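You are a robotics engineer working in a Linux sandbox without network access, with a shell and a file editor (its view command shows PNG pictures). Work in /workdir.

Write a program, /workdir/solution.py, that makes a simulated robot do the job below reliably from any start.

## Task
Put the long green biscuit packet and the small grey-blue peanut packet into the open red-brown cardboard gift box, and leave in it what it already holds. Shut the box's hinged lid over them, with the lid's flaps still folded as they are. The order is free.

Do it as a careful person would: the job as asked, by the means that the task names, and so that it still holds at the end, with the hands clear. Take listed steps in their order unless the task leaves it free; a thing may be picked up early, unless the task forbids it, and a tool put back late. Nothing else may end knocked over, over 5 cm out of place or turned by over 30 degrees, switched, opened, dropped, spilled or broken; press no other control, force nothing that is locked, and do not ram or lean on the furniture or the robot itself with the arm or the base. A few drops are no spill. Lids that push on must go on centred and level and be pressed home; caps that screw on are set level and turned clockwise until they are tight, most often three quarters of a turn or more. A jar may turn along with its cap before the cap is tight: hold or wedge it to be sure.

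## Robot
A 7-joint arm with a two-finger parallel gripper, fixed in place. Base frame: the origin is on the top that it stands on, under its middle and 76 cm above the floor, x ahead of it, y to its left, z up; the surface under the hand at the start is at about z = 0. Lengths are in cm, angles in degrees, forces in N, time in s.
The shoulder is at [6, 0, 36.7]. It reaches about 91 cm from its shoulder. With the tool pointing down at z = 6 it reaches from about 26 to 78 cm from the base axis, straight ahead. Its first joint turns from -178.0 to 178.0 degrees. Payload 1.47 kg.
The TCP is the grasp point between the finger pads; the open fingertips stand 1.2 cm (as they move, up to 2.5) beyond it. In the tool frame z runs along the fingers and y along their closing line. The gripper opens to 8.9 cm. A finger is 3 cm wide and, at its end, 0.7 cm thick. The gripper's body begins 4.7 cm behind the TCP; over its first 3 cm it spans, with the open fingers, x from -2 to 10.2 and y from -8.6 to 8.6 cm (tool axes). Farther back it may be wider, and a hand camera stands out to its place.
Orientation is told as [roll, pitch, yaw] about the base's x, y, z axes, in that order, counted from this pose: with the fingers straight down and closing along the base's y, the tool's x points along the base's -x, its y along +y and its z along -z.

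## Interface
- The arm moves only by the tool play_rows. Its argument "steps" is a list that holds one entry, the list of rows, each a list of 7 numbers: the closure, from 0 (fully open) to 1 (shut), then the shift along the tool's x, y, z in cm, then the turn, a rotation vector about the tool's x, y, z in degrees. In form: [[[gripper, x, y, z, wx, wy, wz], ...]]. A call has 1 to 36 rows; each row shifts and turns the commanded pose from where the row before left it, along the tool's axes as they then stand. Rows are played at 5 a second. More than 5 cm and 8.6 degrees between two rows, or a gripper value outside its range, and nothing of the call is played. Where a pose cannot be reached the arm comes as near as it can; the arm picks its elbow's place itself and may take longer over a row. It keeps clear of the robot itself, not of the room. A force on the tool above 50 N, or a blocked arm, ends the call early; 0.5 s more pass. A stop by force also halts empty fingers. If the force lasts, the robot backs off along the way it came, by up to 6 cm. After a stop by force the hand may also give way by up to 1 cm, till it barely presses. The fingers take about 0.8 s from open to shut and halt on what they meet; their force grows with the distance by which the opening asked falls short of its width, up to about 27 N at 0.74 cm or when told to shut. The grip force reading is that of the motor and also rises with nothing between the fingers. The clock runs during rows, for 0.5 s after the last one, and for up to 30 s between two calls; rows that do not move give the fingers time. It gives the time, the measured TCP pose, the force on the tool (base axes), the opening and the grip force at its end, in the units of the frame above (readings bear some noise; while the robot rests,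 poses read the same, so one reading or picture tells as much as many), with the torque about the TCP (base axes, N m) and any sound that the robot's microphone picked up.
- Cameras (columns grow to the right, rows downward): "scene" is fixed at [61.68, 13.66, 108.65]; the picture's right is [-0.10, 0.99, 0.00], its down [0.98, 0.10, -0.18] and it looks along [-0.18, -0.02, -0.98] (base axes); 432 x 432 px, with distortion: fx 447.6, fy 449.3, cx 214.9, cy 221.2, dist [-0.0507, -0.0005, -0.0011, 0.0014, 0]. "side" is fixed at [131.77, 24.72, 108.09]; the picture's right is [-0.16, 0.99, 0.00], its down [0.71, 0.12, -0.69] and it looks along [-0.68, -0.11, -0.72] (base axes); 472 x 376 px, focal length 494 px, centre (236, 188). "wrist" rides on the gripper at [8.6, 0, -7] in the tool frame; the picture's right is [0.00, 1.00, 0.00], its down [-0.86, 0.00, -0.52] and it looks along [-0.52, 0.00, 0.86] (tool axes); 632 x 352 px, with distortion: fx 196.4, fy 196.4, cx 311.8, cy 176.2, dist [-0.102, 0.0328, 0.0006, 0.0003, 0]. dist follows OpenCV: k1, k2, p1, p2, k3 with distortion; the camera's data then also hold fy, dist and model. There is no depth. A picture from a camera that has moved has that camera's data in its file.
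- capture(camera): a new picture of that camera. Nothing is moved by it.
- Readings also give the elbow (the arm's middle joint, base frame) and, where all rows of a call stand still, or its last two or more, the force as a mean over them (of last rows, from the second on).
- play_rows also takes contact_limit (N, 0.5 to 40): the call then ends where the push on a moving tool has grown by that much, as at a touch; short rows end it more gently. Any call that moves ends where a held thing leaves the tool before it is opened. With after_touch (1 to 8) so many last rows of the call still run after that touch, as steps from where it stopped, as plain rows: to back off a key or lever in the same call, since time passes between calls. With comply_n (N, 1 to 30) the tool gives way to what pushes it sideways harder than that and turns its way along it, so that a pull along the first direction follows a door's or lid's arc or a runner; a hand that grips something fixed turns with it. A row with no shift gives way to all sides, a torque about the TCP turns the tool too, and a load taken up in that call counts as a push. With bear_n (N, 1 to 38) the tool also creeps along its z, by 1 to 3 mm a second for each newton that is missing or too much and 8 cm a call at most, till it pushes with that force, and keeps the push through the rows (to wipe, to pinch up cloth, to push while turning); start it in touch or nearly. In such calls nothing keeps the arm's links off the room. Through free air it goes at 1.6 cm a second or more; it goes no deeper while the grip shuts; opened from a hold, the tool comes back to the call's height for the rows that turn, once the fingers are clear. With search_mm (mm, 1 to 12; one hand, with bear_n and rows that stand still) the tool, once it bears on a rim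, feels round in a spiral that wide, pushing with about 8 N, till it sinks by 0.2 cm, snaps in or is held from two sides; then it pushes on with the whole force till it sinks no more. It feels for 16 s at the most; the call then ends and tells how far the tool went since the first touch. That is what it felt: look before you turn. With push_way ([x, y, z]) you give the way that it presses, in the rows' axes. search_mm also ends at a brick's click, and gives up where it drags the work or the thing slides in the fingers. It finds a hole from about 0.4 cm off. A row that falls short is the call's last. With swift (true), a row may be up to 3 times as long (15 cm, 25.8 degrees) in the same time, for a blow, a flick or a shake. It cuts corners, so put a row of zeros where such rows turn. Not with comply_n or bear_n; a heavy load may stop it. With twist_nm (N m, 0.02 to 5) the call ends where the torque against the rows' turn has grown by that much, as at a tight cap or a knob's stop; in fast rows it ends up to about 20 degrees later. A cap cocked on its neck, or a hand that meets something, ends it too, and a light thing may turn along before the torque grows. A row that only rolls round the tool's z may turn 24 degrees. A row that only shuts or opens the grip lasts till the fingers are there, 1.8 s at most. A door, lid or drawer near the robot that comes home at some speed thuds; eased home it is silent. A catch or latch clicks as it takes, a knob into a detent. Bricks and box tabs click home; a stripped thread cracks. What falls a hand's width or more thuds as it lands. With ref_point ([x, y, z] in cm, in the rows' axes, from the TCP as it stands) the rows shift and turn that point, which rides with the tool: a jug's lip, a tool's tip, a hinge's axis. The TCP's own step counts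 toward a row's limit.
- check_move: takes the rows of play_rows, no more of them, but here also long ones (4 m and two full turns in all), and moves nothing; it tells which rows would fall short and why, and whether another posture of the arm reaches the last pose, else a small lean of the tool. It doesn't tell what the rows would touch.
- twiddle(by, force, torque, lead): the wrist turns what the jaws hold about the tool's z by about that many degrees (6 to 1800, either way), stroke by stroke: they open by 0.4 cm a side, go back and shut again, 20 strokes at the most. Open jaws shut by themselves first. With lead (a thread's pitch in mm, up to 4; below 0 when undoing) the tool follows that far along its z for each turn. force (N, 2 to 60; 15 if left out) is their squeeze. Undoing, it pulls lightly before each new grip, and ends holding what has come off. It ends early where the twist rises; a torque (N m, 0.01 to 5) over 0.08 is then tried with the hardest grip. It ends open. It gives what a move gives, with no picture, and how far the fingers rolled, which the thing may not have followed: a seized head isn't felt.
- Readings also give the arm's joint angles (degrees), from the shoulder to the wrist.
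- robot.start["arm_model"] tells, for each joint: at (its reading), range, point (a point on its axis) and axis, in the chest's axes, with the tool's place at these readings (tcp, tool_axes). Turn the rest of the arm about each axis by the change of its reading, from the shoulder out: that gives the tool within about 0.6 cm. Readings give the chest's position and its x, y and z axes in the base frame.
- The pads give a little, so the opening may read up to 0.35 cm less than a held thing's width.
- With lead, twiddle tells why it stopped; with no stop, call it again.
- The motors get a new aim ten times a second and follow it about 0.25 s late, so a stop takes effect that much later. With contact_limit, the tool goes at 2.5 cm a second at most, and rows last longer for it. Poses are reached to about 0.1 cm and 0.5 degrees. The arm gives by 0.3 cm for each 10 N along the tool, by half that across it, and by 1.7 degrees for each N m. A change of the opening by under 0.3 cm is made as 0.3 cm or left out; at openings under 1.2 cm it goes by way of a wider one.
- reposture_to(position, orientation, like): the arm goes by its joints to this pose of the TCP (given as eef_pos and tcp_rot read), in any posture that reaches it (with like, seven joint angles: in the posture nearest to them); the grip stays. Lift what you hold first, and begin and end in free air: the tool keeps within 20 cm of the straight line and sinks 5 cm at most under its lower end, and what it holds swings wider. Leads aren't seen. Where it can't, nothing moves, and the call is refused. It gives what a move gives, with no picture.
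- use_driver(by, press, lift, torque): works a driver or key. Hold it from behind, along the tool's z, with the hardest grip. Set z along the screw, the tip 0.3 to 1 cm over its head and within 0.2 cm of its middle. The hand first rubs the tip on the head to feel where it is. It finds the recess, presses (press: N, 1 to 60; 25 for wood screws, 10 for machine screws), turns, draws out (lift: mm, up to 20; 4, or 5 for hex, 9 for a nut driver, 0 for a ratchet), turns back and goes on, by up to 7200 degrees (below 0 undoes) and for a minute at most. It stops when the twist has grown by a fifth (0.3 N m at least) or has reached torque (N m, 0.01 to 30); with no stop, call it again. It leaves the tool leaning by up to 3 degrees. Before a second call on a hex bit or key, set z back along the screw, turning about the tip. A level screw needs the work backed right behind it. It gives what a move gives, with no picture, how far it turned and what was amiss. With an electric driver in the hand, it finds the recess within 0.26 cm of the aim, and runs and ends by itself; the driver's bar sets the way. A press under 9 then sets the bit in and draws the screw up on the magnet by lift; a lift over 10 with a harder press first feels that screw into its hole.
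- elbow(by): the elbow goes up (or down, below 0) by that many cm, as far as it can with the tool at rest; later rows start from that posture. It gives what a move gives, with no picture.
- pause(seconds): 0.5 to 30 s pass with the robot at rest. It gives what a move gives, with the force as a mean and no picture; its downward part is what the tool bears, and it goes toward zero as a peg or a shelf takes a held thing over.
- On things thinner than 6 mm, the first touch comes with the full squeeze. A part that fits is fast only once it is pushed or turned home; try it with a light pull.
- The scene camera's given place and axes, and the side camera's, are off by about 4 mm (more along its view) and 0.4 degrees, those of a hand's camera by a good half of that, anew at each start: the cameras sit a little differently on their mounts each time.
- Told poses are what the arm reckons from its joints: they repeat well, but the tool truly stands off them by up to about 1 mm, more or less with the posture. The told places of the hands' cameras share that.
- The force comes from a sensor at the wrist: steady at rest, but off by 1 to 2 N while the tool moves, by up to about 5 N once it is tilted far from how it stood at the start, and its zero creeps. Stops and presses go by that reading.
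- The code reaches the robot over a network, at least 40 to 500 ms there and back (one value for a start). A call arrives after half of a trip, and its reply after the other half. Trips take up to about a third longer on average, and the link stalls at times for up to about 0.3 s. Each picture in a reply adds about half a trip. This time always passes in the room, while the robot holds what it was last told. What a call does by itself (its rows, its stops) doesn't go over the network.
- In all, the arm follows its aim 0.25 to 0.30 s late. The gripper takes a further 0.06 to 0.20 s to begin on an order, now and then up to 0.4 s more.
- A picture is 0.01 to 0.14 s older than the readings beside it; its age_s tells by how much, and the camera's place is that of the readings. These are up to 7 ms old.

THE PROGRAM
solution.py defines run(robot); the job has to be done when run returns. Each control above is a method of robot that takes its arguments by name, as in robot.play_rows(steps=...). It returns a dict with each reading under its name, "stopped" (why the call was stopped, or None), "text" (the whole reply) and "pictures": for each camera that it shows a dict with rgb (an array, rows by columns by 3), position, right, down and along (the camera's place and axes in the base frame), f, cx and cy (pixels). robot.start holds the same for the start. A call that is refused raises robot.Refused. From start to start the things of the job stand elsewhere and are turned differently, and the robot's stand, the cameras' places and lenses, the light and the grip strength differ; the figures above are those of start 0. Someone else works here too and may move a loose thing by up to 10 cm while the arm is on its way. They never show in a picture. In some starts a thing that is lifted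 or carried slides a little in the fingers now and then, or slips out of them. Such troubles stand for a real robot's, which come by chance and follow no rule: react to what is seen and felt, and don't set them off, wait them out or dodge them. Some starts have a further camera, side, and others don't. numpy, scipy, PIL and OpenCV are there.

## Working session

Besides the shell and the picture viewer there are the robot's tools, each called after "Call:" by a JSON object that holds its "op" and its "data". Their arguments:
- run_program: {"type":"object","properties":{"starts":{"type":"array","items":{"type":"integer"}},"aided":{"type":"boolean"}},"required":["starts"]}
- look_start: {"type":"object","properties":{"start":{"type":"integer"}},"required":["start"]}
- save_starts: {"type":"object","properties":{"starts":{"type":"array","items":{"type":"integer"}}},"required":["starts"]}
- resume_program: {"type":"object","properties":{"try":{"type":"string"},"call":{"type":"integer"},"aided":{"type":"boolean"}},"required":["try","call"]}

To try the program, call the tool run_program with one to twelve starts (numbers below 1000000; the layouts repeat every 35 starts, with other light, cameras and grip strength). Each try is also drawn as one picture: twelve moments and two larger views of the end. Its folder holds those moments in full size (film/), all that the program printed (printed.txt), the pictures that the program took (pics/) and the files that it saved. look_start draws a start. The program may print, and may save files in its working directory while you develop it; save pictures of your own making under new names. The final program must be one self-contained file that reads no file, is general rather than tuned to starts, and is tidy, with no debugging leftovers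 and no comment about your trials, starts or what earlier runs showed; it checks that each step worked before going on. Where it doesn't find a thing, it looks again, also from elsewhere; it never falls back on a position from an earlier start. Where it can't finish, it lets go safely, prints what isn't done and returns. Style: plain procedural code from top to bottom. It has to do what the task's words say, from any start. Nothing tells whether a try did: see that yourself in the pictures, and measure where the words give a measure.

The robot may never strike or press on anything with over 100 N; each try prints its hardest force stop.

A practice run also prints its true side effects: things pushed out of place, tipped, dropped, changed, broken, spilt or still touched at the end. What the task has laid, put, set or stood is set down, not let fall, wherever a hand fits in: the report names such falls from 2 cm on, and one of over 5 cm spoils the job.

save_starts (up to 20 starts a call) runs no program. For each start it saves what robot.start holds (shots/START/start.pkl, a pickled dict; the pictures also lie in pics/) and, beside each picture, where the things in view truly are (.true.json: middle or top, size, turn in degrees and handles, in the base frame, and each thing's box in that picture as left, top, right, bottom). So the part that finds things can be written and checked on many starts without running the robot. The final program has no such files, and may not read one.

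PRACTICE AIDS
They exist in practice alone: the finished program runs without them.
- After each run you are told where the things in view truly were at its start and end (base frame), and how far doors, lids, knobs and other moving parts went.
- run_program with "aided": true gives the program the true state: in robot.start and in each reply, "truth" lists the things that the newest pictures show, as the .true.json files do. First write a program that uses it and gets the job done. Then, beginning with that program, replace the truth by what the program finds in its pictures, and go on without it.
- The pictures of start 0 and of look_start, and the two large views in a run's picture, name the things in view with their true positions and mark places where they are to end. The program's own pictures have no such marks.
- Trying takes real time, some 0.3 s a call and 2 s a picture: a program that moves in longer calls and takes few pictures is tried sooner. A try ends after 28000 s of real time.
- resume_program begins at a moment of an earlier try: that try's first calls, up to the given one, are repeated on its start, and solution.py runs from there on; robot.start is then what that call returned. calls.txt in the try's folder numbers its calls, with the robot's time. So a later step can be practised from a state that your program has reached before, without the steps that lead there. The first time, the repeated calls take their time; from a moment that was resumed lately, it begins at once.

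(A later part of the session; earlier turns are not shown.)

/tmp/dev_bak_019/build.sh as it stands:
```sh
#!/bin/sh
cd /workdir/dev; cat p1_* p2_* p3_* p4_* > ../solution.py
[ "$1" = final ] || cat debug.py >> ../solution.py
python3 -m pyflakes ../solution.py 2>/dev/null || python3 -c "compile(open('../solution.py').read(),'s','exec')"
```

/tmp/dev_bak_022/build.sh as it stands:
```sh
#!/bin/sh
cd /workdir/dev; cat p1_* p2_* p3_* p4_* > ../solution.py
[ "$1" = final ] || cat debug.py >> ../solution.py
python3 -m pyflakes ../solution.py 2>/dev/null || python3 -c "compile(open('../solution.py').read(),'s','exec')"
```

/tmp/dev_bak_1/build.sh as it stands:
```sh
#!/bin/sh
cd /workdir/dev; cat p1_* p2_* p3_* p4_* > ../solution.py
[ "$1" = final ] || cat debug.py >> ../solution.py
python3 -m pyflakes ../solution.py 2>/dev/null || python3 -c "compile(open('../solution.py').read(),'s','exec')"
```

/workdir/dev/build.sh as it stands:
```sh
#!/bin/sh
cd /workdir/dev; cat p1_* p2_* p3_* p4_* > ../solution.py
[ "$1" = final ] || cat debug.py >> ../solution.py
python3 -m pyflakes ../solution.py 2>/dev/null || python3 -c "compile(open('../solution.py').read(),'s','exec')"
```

```bash
cd /workdir/dev; cat p4_job.py
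```

```text
# ---------------------------------------------------------------- moving and looking

def measured_pose(reply):
    return np.array(reply["eef_pos"], float), turn("xyz", reply["tcp_rot"]) @ TOOL_DOWN


def rows_through(job, poses, step, gaps=None):
    """Rows that take the commanded pose through the poses, each at its opening, and one that stands still."""
    (position, rotation), rows = job["pose"], []
    for (goal, goal_rotation), gap in zip(poses, itertools.repeat(job["gap"]) if gaps is None else gaps):
        closure, shift = float(np.clip(1.0 - gap / FULL_GAP, 0, 1)), goal - position
        twist = Rotation.from_matrix(rotation.T @ goal_rotation).as_rotvec(degrees=True)
        count = int(max(np.linalg.norm(shift) / step, np.linalg.norm(twist) / (2.0 * step))) + 1
        for _ in range(count):
            rows.append([closure, *(shift @ rotation / count).tolist(), *(twist / count).tolist()])
            rotation = rotation @ Rotation.from_rotvec(twist / count, degrees=True).as_matrix()
        position = goal
    return rows + [[closure] + [0.0] * 6]


def arrived(job, reply, pose):
    """Notes where the arm is after a call and tells whether it came to the pose."""
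    position, rotation = measured_pose(reply)
    there = (not reply["stopped"] and np.linalg.norm(position - pose[0]) < 1.2
             and Rotation.from_matrix(rotation.T @ pose[1]).magnitude() < np.radians(4.0))
    job.update(reply=reply, pose=pose if there else (position, rotation))
    return there


def move(job, poses, step=4.0, gaps=None, **limits):
    """Takes the tool along straight lines through the poses, gently while it holds a packet;
    tells whether it got to the last."""
    rows = rows_through(job, poses, step if job["held"] is None else min(step, CARRY_STEP), gaps)
    if gaps is not None:
        job["gap"] = gaps[-1]
    for first in range(0, len(rows), 36):
        reply = job["robot"].play_rows(steps=[rows[first:first + 36]], **limits)
        if reply["stopped"]:
            break
    return arrived(job, reply, poses[-1])


def in_reach(job, poses):
    rows = rows_through(job, poses, 30.0)[:-1]
    return "would fall short" not in job["robot"].check_move(steps=[rows])


def set_gap(job, gap):
    move(job, [job["pose"]], gaps=[gap])


def rise(job):
    position, rotation = job["pose"]
    return position[2] > CRUISE - 1.0 or move(job, [(at_cruise(position), rotation)])


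def joints_for(job, pose):
    return inverse(job["arm"], pose[0][None], pose[1][None])[0][0]


def reposture(job, pose):
    orientation = Rotation.from_matrix(pose[1] @ TOOL_DOWN).as_euler("xyz", degrees=True)
    try:
        reply = job["robot"].reposture_to(position=pose[0].tolist(), orientation=orientation.tolist(),
                                          like=joints_for(job, pose).tolist())
    except job["robot"].Refused:
        return False
    return arrived(job, reply, pose)


def swing_to(job, pose):
    """Goes by the joints, from cruising height, to a pose at cruising height, with the elbow up.
    Where the arm finds no such way, it goes in a straight line: from here, or else from a roomier place."""
    rise(job)
    if job["pose"][0][2] < CRUISE - 3.0:
        return False
    if reposture(job, pose):
        return True
    if not in_reach(job, [pose]):
        reposture(job, (at_cruise(ahead(bearing_of(pose[0]), 42.0)), pose[1]))
    return in_reach(job, [pose]) and move(job, [pose])


def carry_to(job, pose, then):
    """Carries a held packet to a pose from which the pose then is in reach: in a straight line,
    bent round the robot's column where it must be, or else by the joints."""
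    rise(job)
    shares = np.linspace(0, 1, 9)[1:-1, None]
    joints = np.array(job["reply"]["joint angles"])
    rotations = forward(job["arm"], joints + shares * (joints_for(job, pose) - joints))[1]
    spokes = [position[:2] - job["arm"]["point"][0, :2] for position in (job["pose"][0], pose[0])]
    line = spokes[0] + shares * (spokes[1] - spokes[0])
    least = np.interp(shares, [0, 0.25, 0.75, 1], [np.hypot(*spokes[0]), 28.0, 28.0, np.hypot(*spokes[1])]).clip(0, 28)
    line = unit(line) * np.maximum(np.linalg.norm(line, axis=1, keepdims=True), least) + job["arm"]["point"][0, :2]
    path = [(np.r_[point, CRUISE], rotation) for point, rotation in zip(line, rotations)] + [pose]
    return move(job, path) if in_reach(job, path + [then]) else swing_to(job, pose)


def look(job, camera="wrist", hide_held=True):
    picture, reply = job["robot"].capture(camera=camera)["pictures"][camera], job["reply"]
    position, rotation = measured_pose(reply)
    centres, radii = hand_balls(reply["finger_gap"])
    if hide_held and job["held"] is not None:
        centres = np.vstack([centres, 0.8 * job["held"] + 0.2 * job["held"][MIDDLE]])
        radii = np.r_[radii, np.full(len(PACKET_GRID), 1.7)]
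    links, link_radii = link_balls(job["arm"], np.array([reply["joint angles"]]))
    view = make_view(picture, np.vstack([centres @ rotation.T + position, links[0]]),
                     np.r_[radii + 0.15, link_radii], camera == "wrist")
    return corrected(view, job["mount"]) if camera == "wrist" else view


def look_around(job):
    return [look(job, camera) for camera in job["cameras"]]


def look_closely(job, target, heading, spread, slant=0.0):
    """Two views of a target from side by side; what stands up around it is noted as in the way."""
    position, rotation = plan_look(job, target, heading, spread, slant)
    swing_to(job, (position, rotation))
    views = [look(job)]
    if job["held"] is None and move(job, [(position + STEREO_BASE * rotation[:, 1] * [1, 1, 0], rotation)]):
        views.append(look(job))
        job["raised"].append((views[0]["eye"], raised_points(*views)))
    return views


def update_room(job):
    """Adds the newly seen raised points to the things in the way, but none that may belong to the box or the robot."""
    for eye, points in job["raised"]:
        sights = eye + (points - eye) * (np.arange(0.0, 22.0)[:, None, None] - eye[2]) / (points[:, 2:] - eye[2])
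        apart = distance_at(job["card"], to_frame(job["box"], sights)).min(0) > 2.0
        apart &= (points[:, 2] > 3.5) & (stand_distance(points) > 2.5)
        job["things"] = np.vstack([job["things"], points[apart]])
    job.update(raised=[], room=room_field(job["things"]))


def lookouts(job):
    """Yields views from all cameras: from where the arm is, then from three other places."""
    yield look_around(job)
    for bearing in (0.0, 50.0, -50.0):
        swing_to(job, plan_look(job, ahead(bearing, 45.0), bearing, 30.0))
        yield look_around(job)


# ---------------------------------------------------------------- where things are

def set_box(job, box):
    change = np.full(4, np.inf) if job["box"] is None else np.abs(wrap(box - job["box"]))
    if change[3] > 1.0:
        job["card"] = box_field(box[3])
    job.update(box=box, confirmed=(change < [0.6, 0.6, 3.0, 1.0]).all())


def inspect_box(job, guess):
    """Looks at a guessed box from two sides; returns the views if the box is there."""
    views = []
    for side in (-110.0, 110.0):
        views += look_closely(job, np.r_[guess[:2], 7.0], bearing_of(guess) + side, 30.0, 30.0)
    if not job["mount"].any():
        job["mount"] = mount_error(views, guess)
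        views = [corrected(view, job["mount"]) for view in views]
    box, fit = fit_open_box(views, guess)
    if fit < 0.55:
        job["raised"] = []
        return None
    set_box(job, box)
    update_room(job)
    return views


def locate_box(job):
    """Finds and measures the box; returns the views taken on the way, or None."""
    for overview in lookouts(job):
        for guess, fit in find_boxes(overview, LID_OPEN if job["box"] is None else job["box"][3])[:1]:
            views = inspect_box(job, guess) if fit > 0.25 else None
            if views:
                return overview + views[::2]
    return None


def box_moved(job):
    """Whether the hand's camera shows that the box is not where it was measured.
    A place that has just been measured twice in a row is not doubted again."""
    if job.pop("confirmed", False):
        return False
    view = look(job)
    (score,), (total,) = card_agreement(card_sights([view], job["box"], 0.35), job["box"][None])
    if total < 25.0:
        return False
    box, fit = fit_box([view], job["box"])
    best = fit * max(total, 120.0)
    far = np.linalg.norm(box[:2] - job["box"][:2]) > 1.1 or abs(box[2] - job["box"][2]) > 7.0
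    return (far and best - score > 0.2 * total) or best < 0.1 * total


def locate_packet(job, name, earlier):
    """Finds a packet and measures it from close by; returns (x, y, yaw, z) and the new views, or None twice."""
    for overview, side in zip(lookouts(job), (0.0, 90.0, -90.0, 0.0)):
        for guess, likeness in find_packets(overview + earlier, name)[:2]:
            if likeness < 0.35:
                continue
            views = look_closely(job, np.r_[guess[:2], PACKET_FACE], bearing_of(guess) + side, 60.0)
            update_room(job)
            fits = [(*fit_packet([view], name, guess, 14.0, [PACKET_FACE]), view) for view in views]
            packet, likeness, view = max(fits, key=lambda fit: fit[1])
            if likeness > 0.62 and right_colour(view, name, packet):
                return packet, overview + views
        earlier = []
    return None, None


def lies_at(job, name, packet):
    """Whether the hand's camera shows a packet still where it was measured.
    A place that has been measured twice in a row is not doubted again."""
    if job["doubted"] is not None and np.linalg.norm(job["doubted"] - packet[:2]) < 0.8:
        return True
    seen, likeness = fit_packet([look(job)], name, packet, 3.0, [packet[3]], yaws=packet[2] + np.arange(-20, 21, 10))
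    there = likeness > 0.42 and np.linalg.norm(seen[:2] - packet[:2]) < 1.2 and abs(wrap(seen[2] - packet[2])) < 13.0
    job["doubted"] = None if there else packet[:2]
    return there


def packet_in_box(job, name):
    """The packet (x, y, yaw, z) in the box's frame, if it is seen from above to lie inside the box.
    If it is not, the hand turns aside and looks once more."""
    for side in (0.0, 70.0):
        heading = np.degrees(np.arctan2(job["pose"][1][1, 0], job["pose"][1][0, 0]))
        heading += np.copysign(side, job["reply"]["joint angles"][6])
        swing_to(job, plan_look(job, np.r_[job["box"][:2], 3.0], heading, 60.0))
        packet, likeness = fit_packet([look(job)], name, job["box"], 6.0, [1.3, 2.3, 3.3, 4.3], -0.7)
        if likeness > 0.5:
            points = to_frame(job["box"], outline(name, packet))
            face = PACKET_FACE + np.percentile(support_height(job, points), 60)
            return np.r_[points[MIDDLE, :2], packet[2] - job["box"][2], face]
    return None


def measure_lid(job):
    """The box with the angle at which its lid now stands, as seen from two sides, and how well that fits."""
    views = []
    for side in (-110.0, 110.0):
        swing_to(job, plan_look(job, np.r_[job["box"][:2], 7.0], bearing_of(job["box"]) + side, 30.0, 30.0))
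        views.append(look(job))
    return fit_lid(views, job["box"], np.arange(0.0, 125.0, 4.0))


# ---------------------------------------------------------------- the steps of the job

def hand_view(job):
    """A view of the hand's camera in the tool's frame."""
    position, rotation = measured_pose(job["reply"])
    view = look(job, hide_held=False)
    return dict(view, eye=(view["eye"] - position) @ rotation, axes=view["axes"] @ rotation)


def still_held(job, most_slide, least_match):
    """Whether the packet is seen in the fingers, slid by no more than that; notes how it lies in them."""
    view = hand_view(job)
    held, match = follow_held(job["last view"], view, job["held"])
    if match < least_match or np.linalg.norm(held[MIDDLE] - job["held"][MIDDLE]) > most_slide:
        return False
    job.update({"held": held, "last view": view})
    return True


def let_go(job, name):
    set_gap(job, PACKETS[name]["size"][0] + RELEASE)
    job["held"] = None


def lower_to(job, pose):
    """Feels its way down to a pose; returns how far above it the tool is to stay, or None if a thing is in the way."""
    if move(job, [pose], 0.35, contact_limit=3.0):
        return 0.0
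    short = job["pose"][0] - pose[0]
    return short[2] + 0.1 if np.linalg.norm(short) < 0.9 else None


def close_on(job, name, packet, rotation):
    """Lowers the open fingers beside a packet and closes them with their tips skimming what it lies on."""
    gaps = np.linspace(PACKETS[name]["size"][0] + APPROACH, PACKETS[name]["hold"], 10)
    positions = [astride(packet, rotation[None], gap)[0] for gap in gaps]
    short = lower_to(job, (positions[0], rotation))
    return short is not None and move(job, [(position + short * UP, rotation) for position in positions], gaps=gaps)


def drag_clear(job, name, packet, views, awkward):
    """Draws a packet that is hard to grasp to a freer place; tells whether that was tried."""
    path, cost, afterwards = plan_drag(job, name, packet, views)
    if cost > min(2.0 + awkward, STRAIN_LIMIT) or afterwards > 0.8 * awkward or not swing_to(job, path[0]):
        return False
    if move(job, path[1:2], gaps=[0.0]) and lies_at(job, name, packet) and move(job, path[2:3], 1.5):
        short = lower_to(job, path[3])
        if short is not None and move(job, [(path[4][0] + short * UP, path[4][1])], 0.5, contact_limit=6.0):
            move(job, path[5:], 2.0)
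            return True
    move(job, path[2::-1], 2.0)
    return True


def pick_up(job, name, packet, values):
    """Grasps a packet and lifts it to cruising height; returns the poses by which it came up, or None."""
    (rotation,), (position,), (way,) = grasp_poses(name, packet, values)
    path = [(position + share * way, rotation) for share in (0.0, 0.2, 0.33, 1.0)]
    if not swing_to(job, path[3]):
        return None
    if np.linalg.norm(packet[:2] - job["box"][:2]) < 32.0 and box_moved(job):
        locate_box(job)
        return None
    there = move(job, path[1:2], gaps=[PACKETS[name]["size"][0] + APPROACH])
    if there and lies_at(job, name, packet) and close_on(job, name, packet, rotation):
        job["last view"] = hand_view(job)
        job["held"] = held_points(name, packet, values, rotation[None], job["pose"][0][None])[0]
        if move(job, path[2:3], 1.5) and still_held(job, 1.35, 0.6):
            move(job, path[3:])
            return path
        put_back(job, name, path[:2])
    job["failed"].append(path[0])
    move(job, path[1:])
    return None


def put_back(job, name, path):
    move(job, path[:0:-1])
    move(job, path[:1], 0.5, contact_limit=4.0)
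    let_go(job, name)


def lower_into_box(job, name, values):
    """Lowers the held packet to its place in two stages, looking at it in between; tells whether it got there."""
    values, cost = adjust_place(job, name, values)
    (position,), (rotation,) = place_poses(job, job["held"][None], values[None])
    if cost > STRAIN_LIMIT or not move(job, [(at_cruise(position), rotation), (position + 4.0 * UP, rotation)]):
        return False
    if not still_held(job, 2.0, 0.6):
        return False
    values, cost = adjust_place(job, name, values)
    (position,), (rotation,) = place_poses(job, job["held"][None], values[None])
    if cost > STRAIN_LIMIT:
        return False
    move(job, [(position + 3.5 * UP, rotation), (position, rotation)], 0.5, contact_limit=4.0)
    return job["pose"][0][2] < position[2] + 1.0


def lay_in_box(job, name):
    """Lays the held packet in the box and lets go of it; tells whether it did."""
    for _ in range(5):
        values, cost = plan_place(job, name)
        if cost > STRAIN_LIMIT:
            return False
        (position,), (rotation,) = place_poses(job, job["held"][None], values[None])
        there = carry_to(job, (at_cruise(position), rotation), (position, rotation))
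        if not still_held(job, 3.0, 0.42):
            return False
        if box_moved(job):
            if not locate_box(job):
                return False
        elif there and lower_into_box(job, name, values):
            let_go(job, name)
            clear = (job["pose"][0] + CLEAR_OF_PACKET * UP, job["pose"][1])
            move(job, [clear, clear], 1.2, gaps=[job["gap"], PACKETS[name]["hold"]])
            return True
    return False


def pack(job, name, earlier):
    """Puts one packet into the box; tells whether it is seen to lie there."""
    for attempt in range(8):
        packet, views = locate_packet(job, name, earlier if attempt == 0 else [])
        if packet is None:
            return False
        values, cost = plan_transfer(job, name, packet)
        awkward = grasp_strain(job, name, packet, values[None, :4])[0]
        if awkward > 1.2 + 0.5 * attempt and drag_clear(job, name, packet, views, awkward):
            continue
        if cost > STRAIN_LIMIT:
            return False
        path = pick_up(job, name, packet, values[None, :4])
        if path is None:
            continue
        laid = lay_in_box(job, name)
        if not laid:
            carry_to(job, path[-1], path[0])
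            put_back(job, name, path)
            move(job, path[1:])
        inside = packet_in_box(job, name)
        if inside is not None:
            job["packed"][name] = inside
            if not laid:
                print(f"The {name} slipped out of the fingers and fell into the box.")
            return True
    return False


def shut_lid(job):
    """Pushes the lid shut from behind with the shut fingers; tells whether it is seen to be shut."""
    for _ in range(3):
        values, cost = plan_lid(job)
        if cost > STRAIN_LIMIT:
            return False

        def pose(lid, clear=0.0):
            (position,), (rotation,), _ = lid_poses(job, values[None], lid, clear)
            return position, rotation

        start, rotation = pose(job["box"][3], LID_CLEAR)
        job["gap"] = 0.0
        if not swing_to(job, (at_cruise(start), rotation)) or box_moved(job):
            if not locate_box(job):
                return False
            continue
        set_gap(job, 0.0)
        if move(job, [(start, rotation)], 1.5):
            arc = [pose(lid) for lid in np.linspace(job["box"][3], 0.0, 16)]
            move(job, arc + [pose(0.0, -0.25)], 1.5, contact_limit=7.0)
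        pressed_home = np.linalg.norm(job["pose"][0] - pose(0.0)[0]) < 1.0
        move(job, [(job["pose"][0] + 2.0 * UP, rotation)], 1.0)
        box, fit = measure_lid(job)
        if fit < 0.55:
            if not locate_box(job):
                return False
        elif box[3] <= (8.0 if pressed_home else 0.0):
            return True
        else:
            set_box(job, np.r_[box[:3], max(box[3] + 4.0, 20.0)])
    return False


def run(robot):
    job = dict(robot=robot, arm=arm_chain(robot.start), cameras=list(robot.start["pictures"]), reply=robot.start,
               pose=measured_pose(robot.start), gap=FULL_GAP, mount=np.zeros(6), held=None, box=None,
               raised=[], things=np.zeros((0, 3)), packed={}, failed=[], doubted=None)
    views = locate_box(job)
    if not views:
        print("Not done: the gift box was not found; nothing is packed and the lid is not shut.")
        return
    missing = [name for name in PACKETS if not pack(job, name, views)]
    if missing:
        print("Not done: the " + " and the ".join(missing) + " could not be put into the box; its lid is left open.")
    elif not shut_lid(job):
        print("Not done: both packets are in the box, but its lid is not shut.")
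    else:
        print("Done: both packets are in the box and its lid is shut.")
    rise(job)
```

```bash
cd /workdir/dev; ./build.sh final; awk 'length>120' ../solution.py | wc -l; wc -l ../solution.py; ls ../runs/026_start233 ../runs/026_start233/film ../runs/029_start253; python3 - <<'E'
import ast,re
s=open('/workdir/solution.py').read()
t=ast.parse(s)
names=[n.name for n in t.body if isinstance(n,ast.FunctionDef)]
for n in t.body:
    if isinstance(n,ast.Assign):
        for x in ast.walk(n.targets[0]):
            if isinstance(x,ast.Name): names.append(x.id)
for n in names:
    if len(re.findall(r'\b'+n+r'\b',s))<2: print('unused',n)
E
cp -r /workdir/dev /tmp/dev_bak_030 2>/dev/null; echo ok
```

```text
0
1322 ../solution.py
../runs/026_start233:
calls.txt
film
film.png
pics
printed.txt
solution.py

../runs/026_start233/film:
00_139s.png
01_139s.png
02_149s.png
03_149s.png
04_159s.png
05_159s.png
06_170s.png
07_170s.png
08_179s.png
09_179s.png
10_182s.png
11_182s.png

../runs/029_start253:
calls.txt
film
film.png
pics
printed.txt
solution.py
unused run
ok
```

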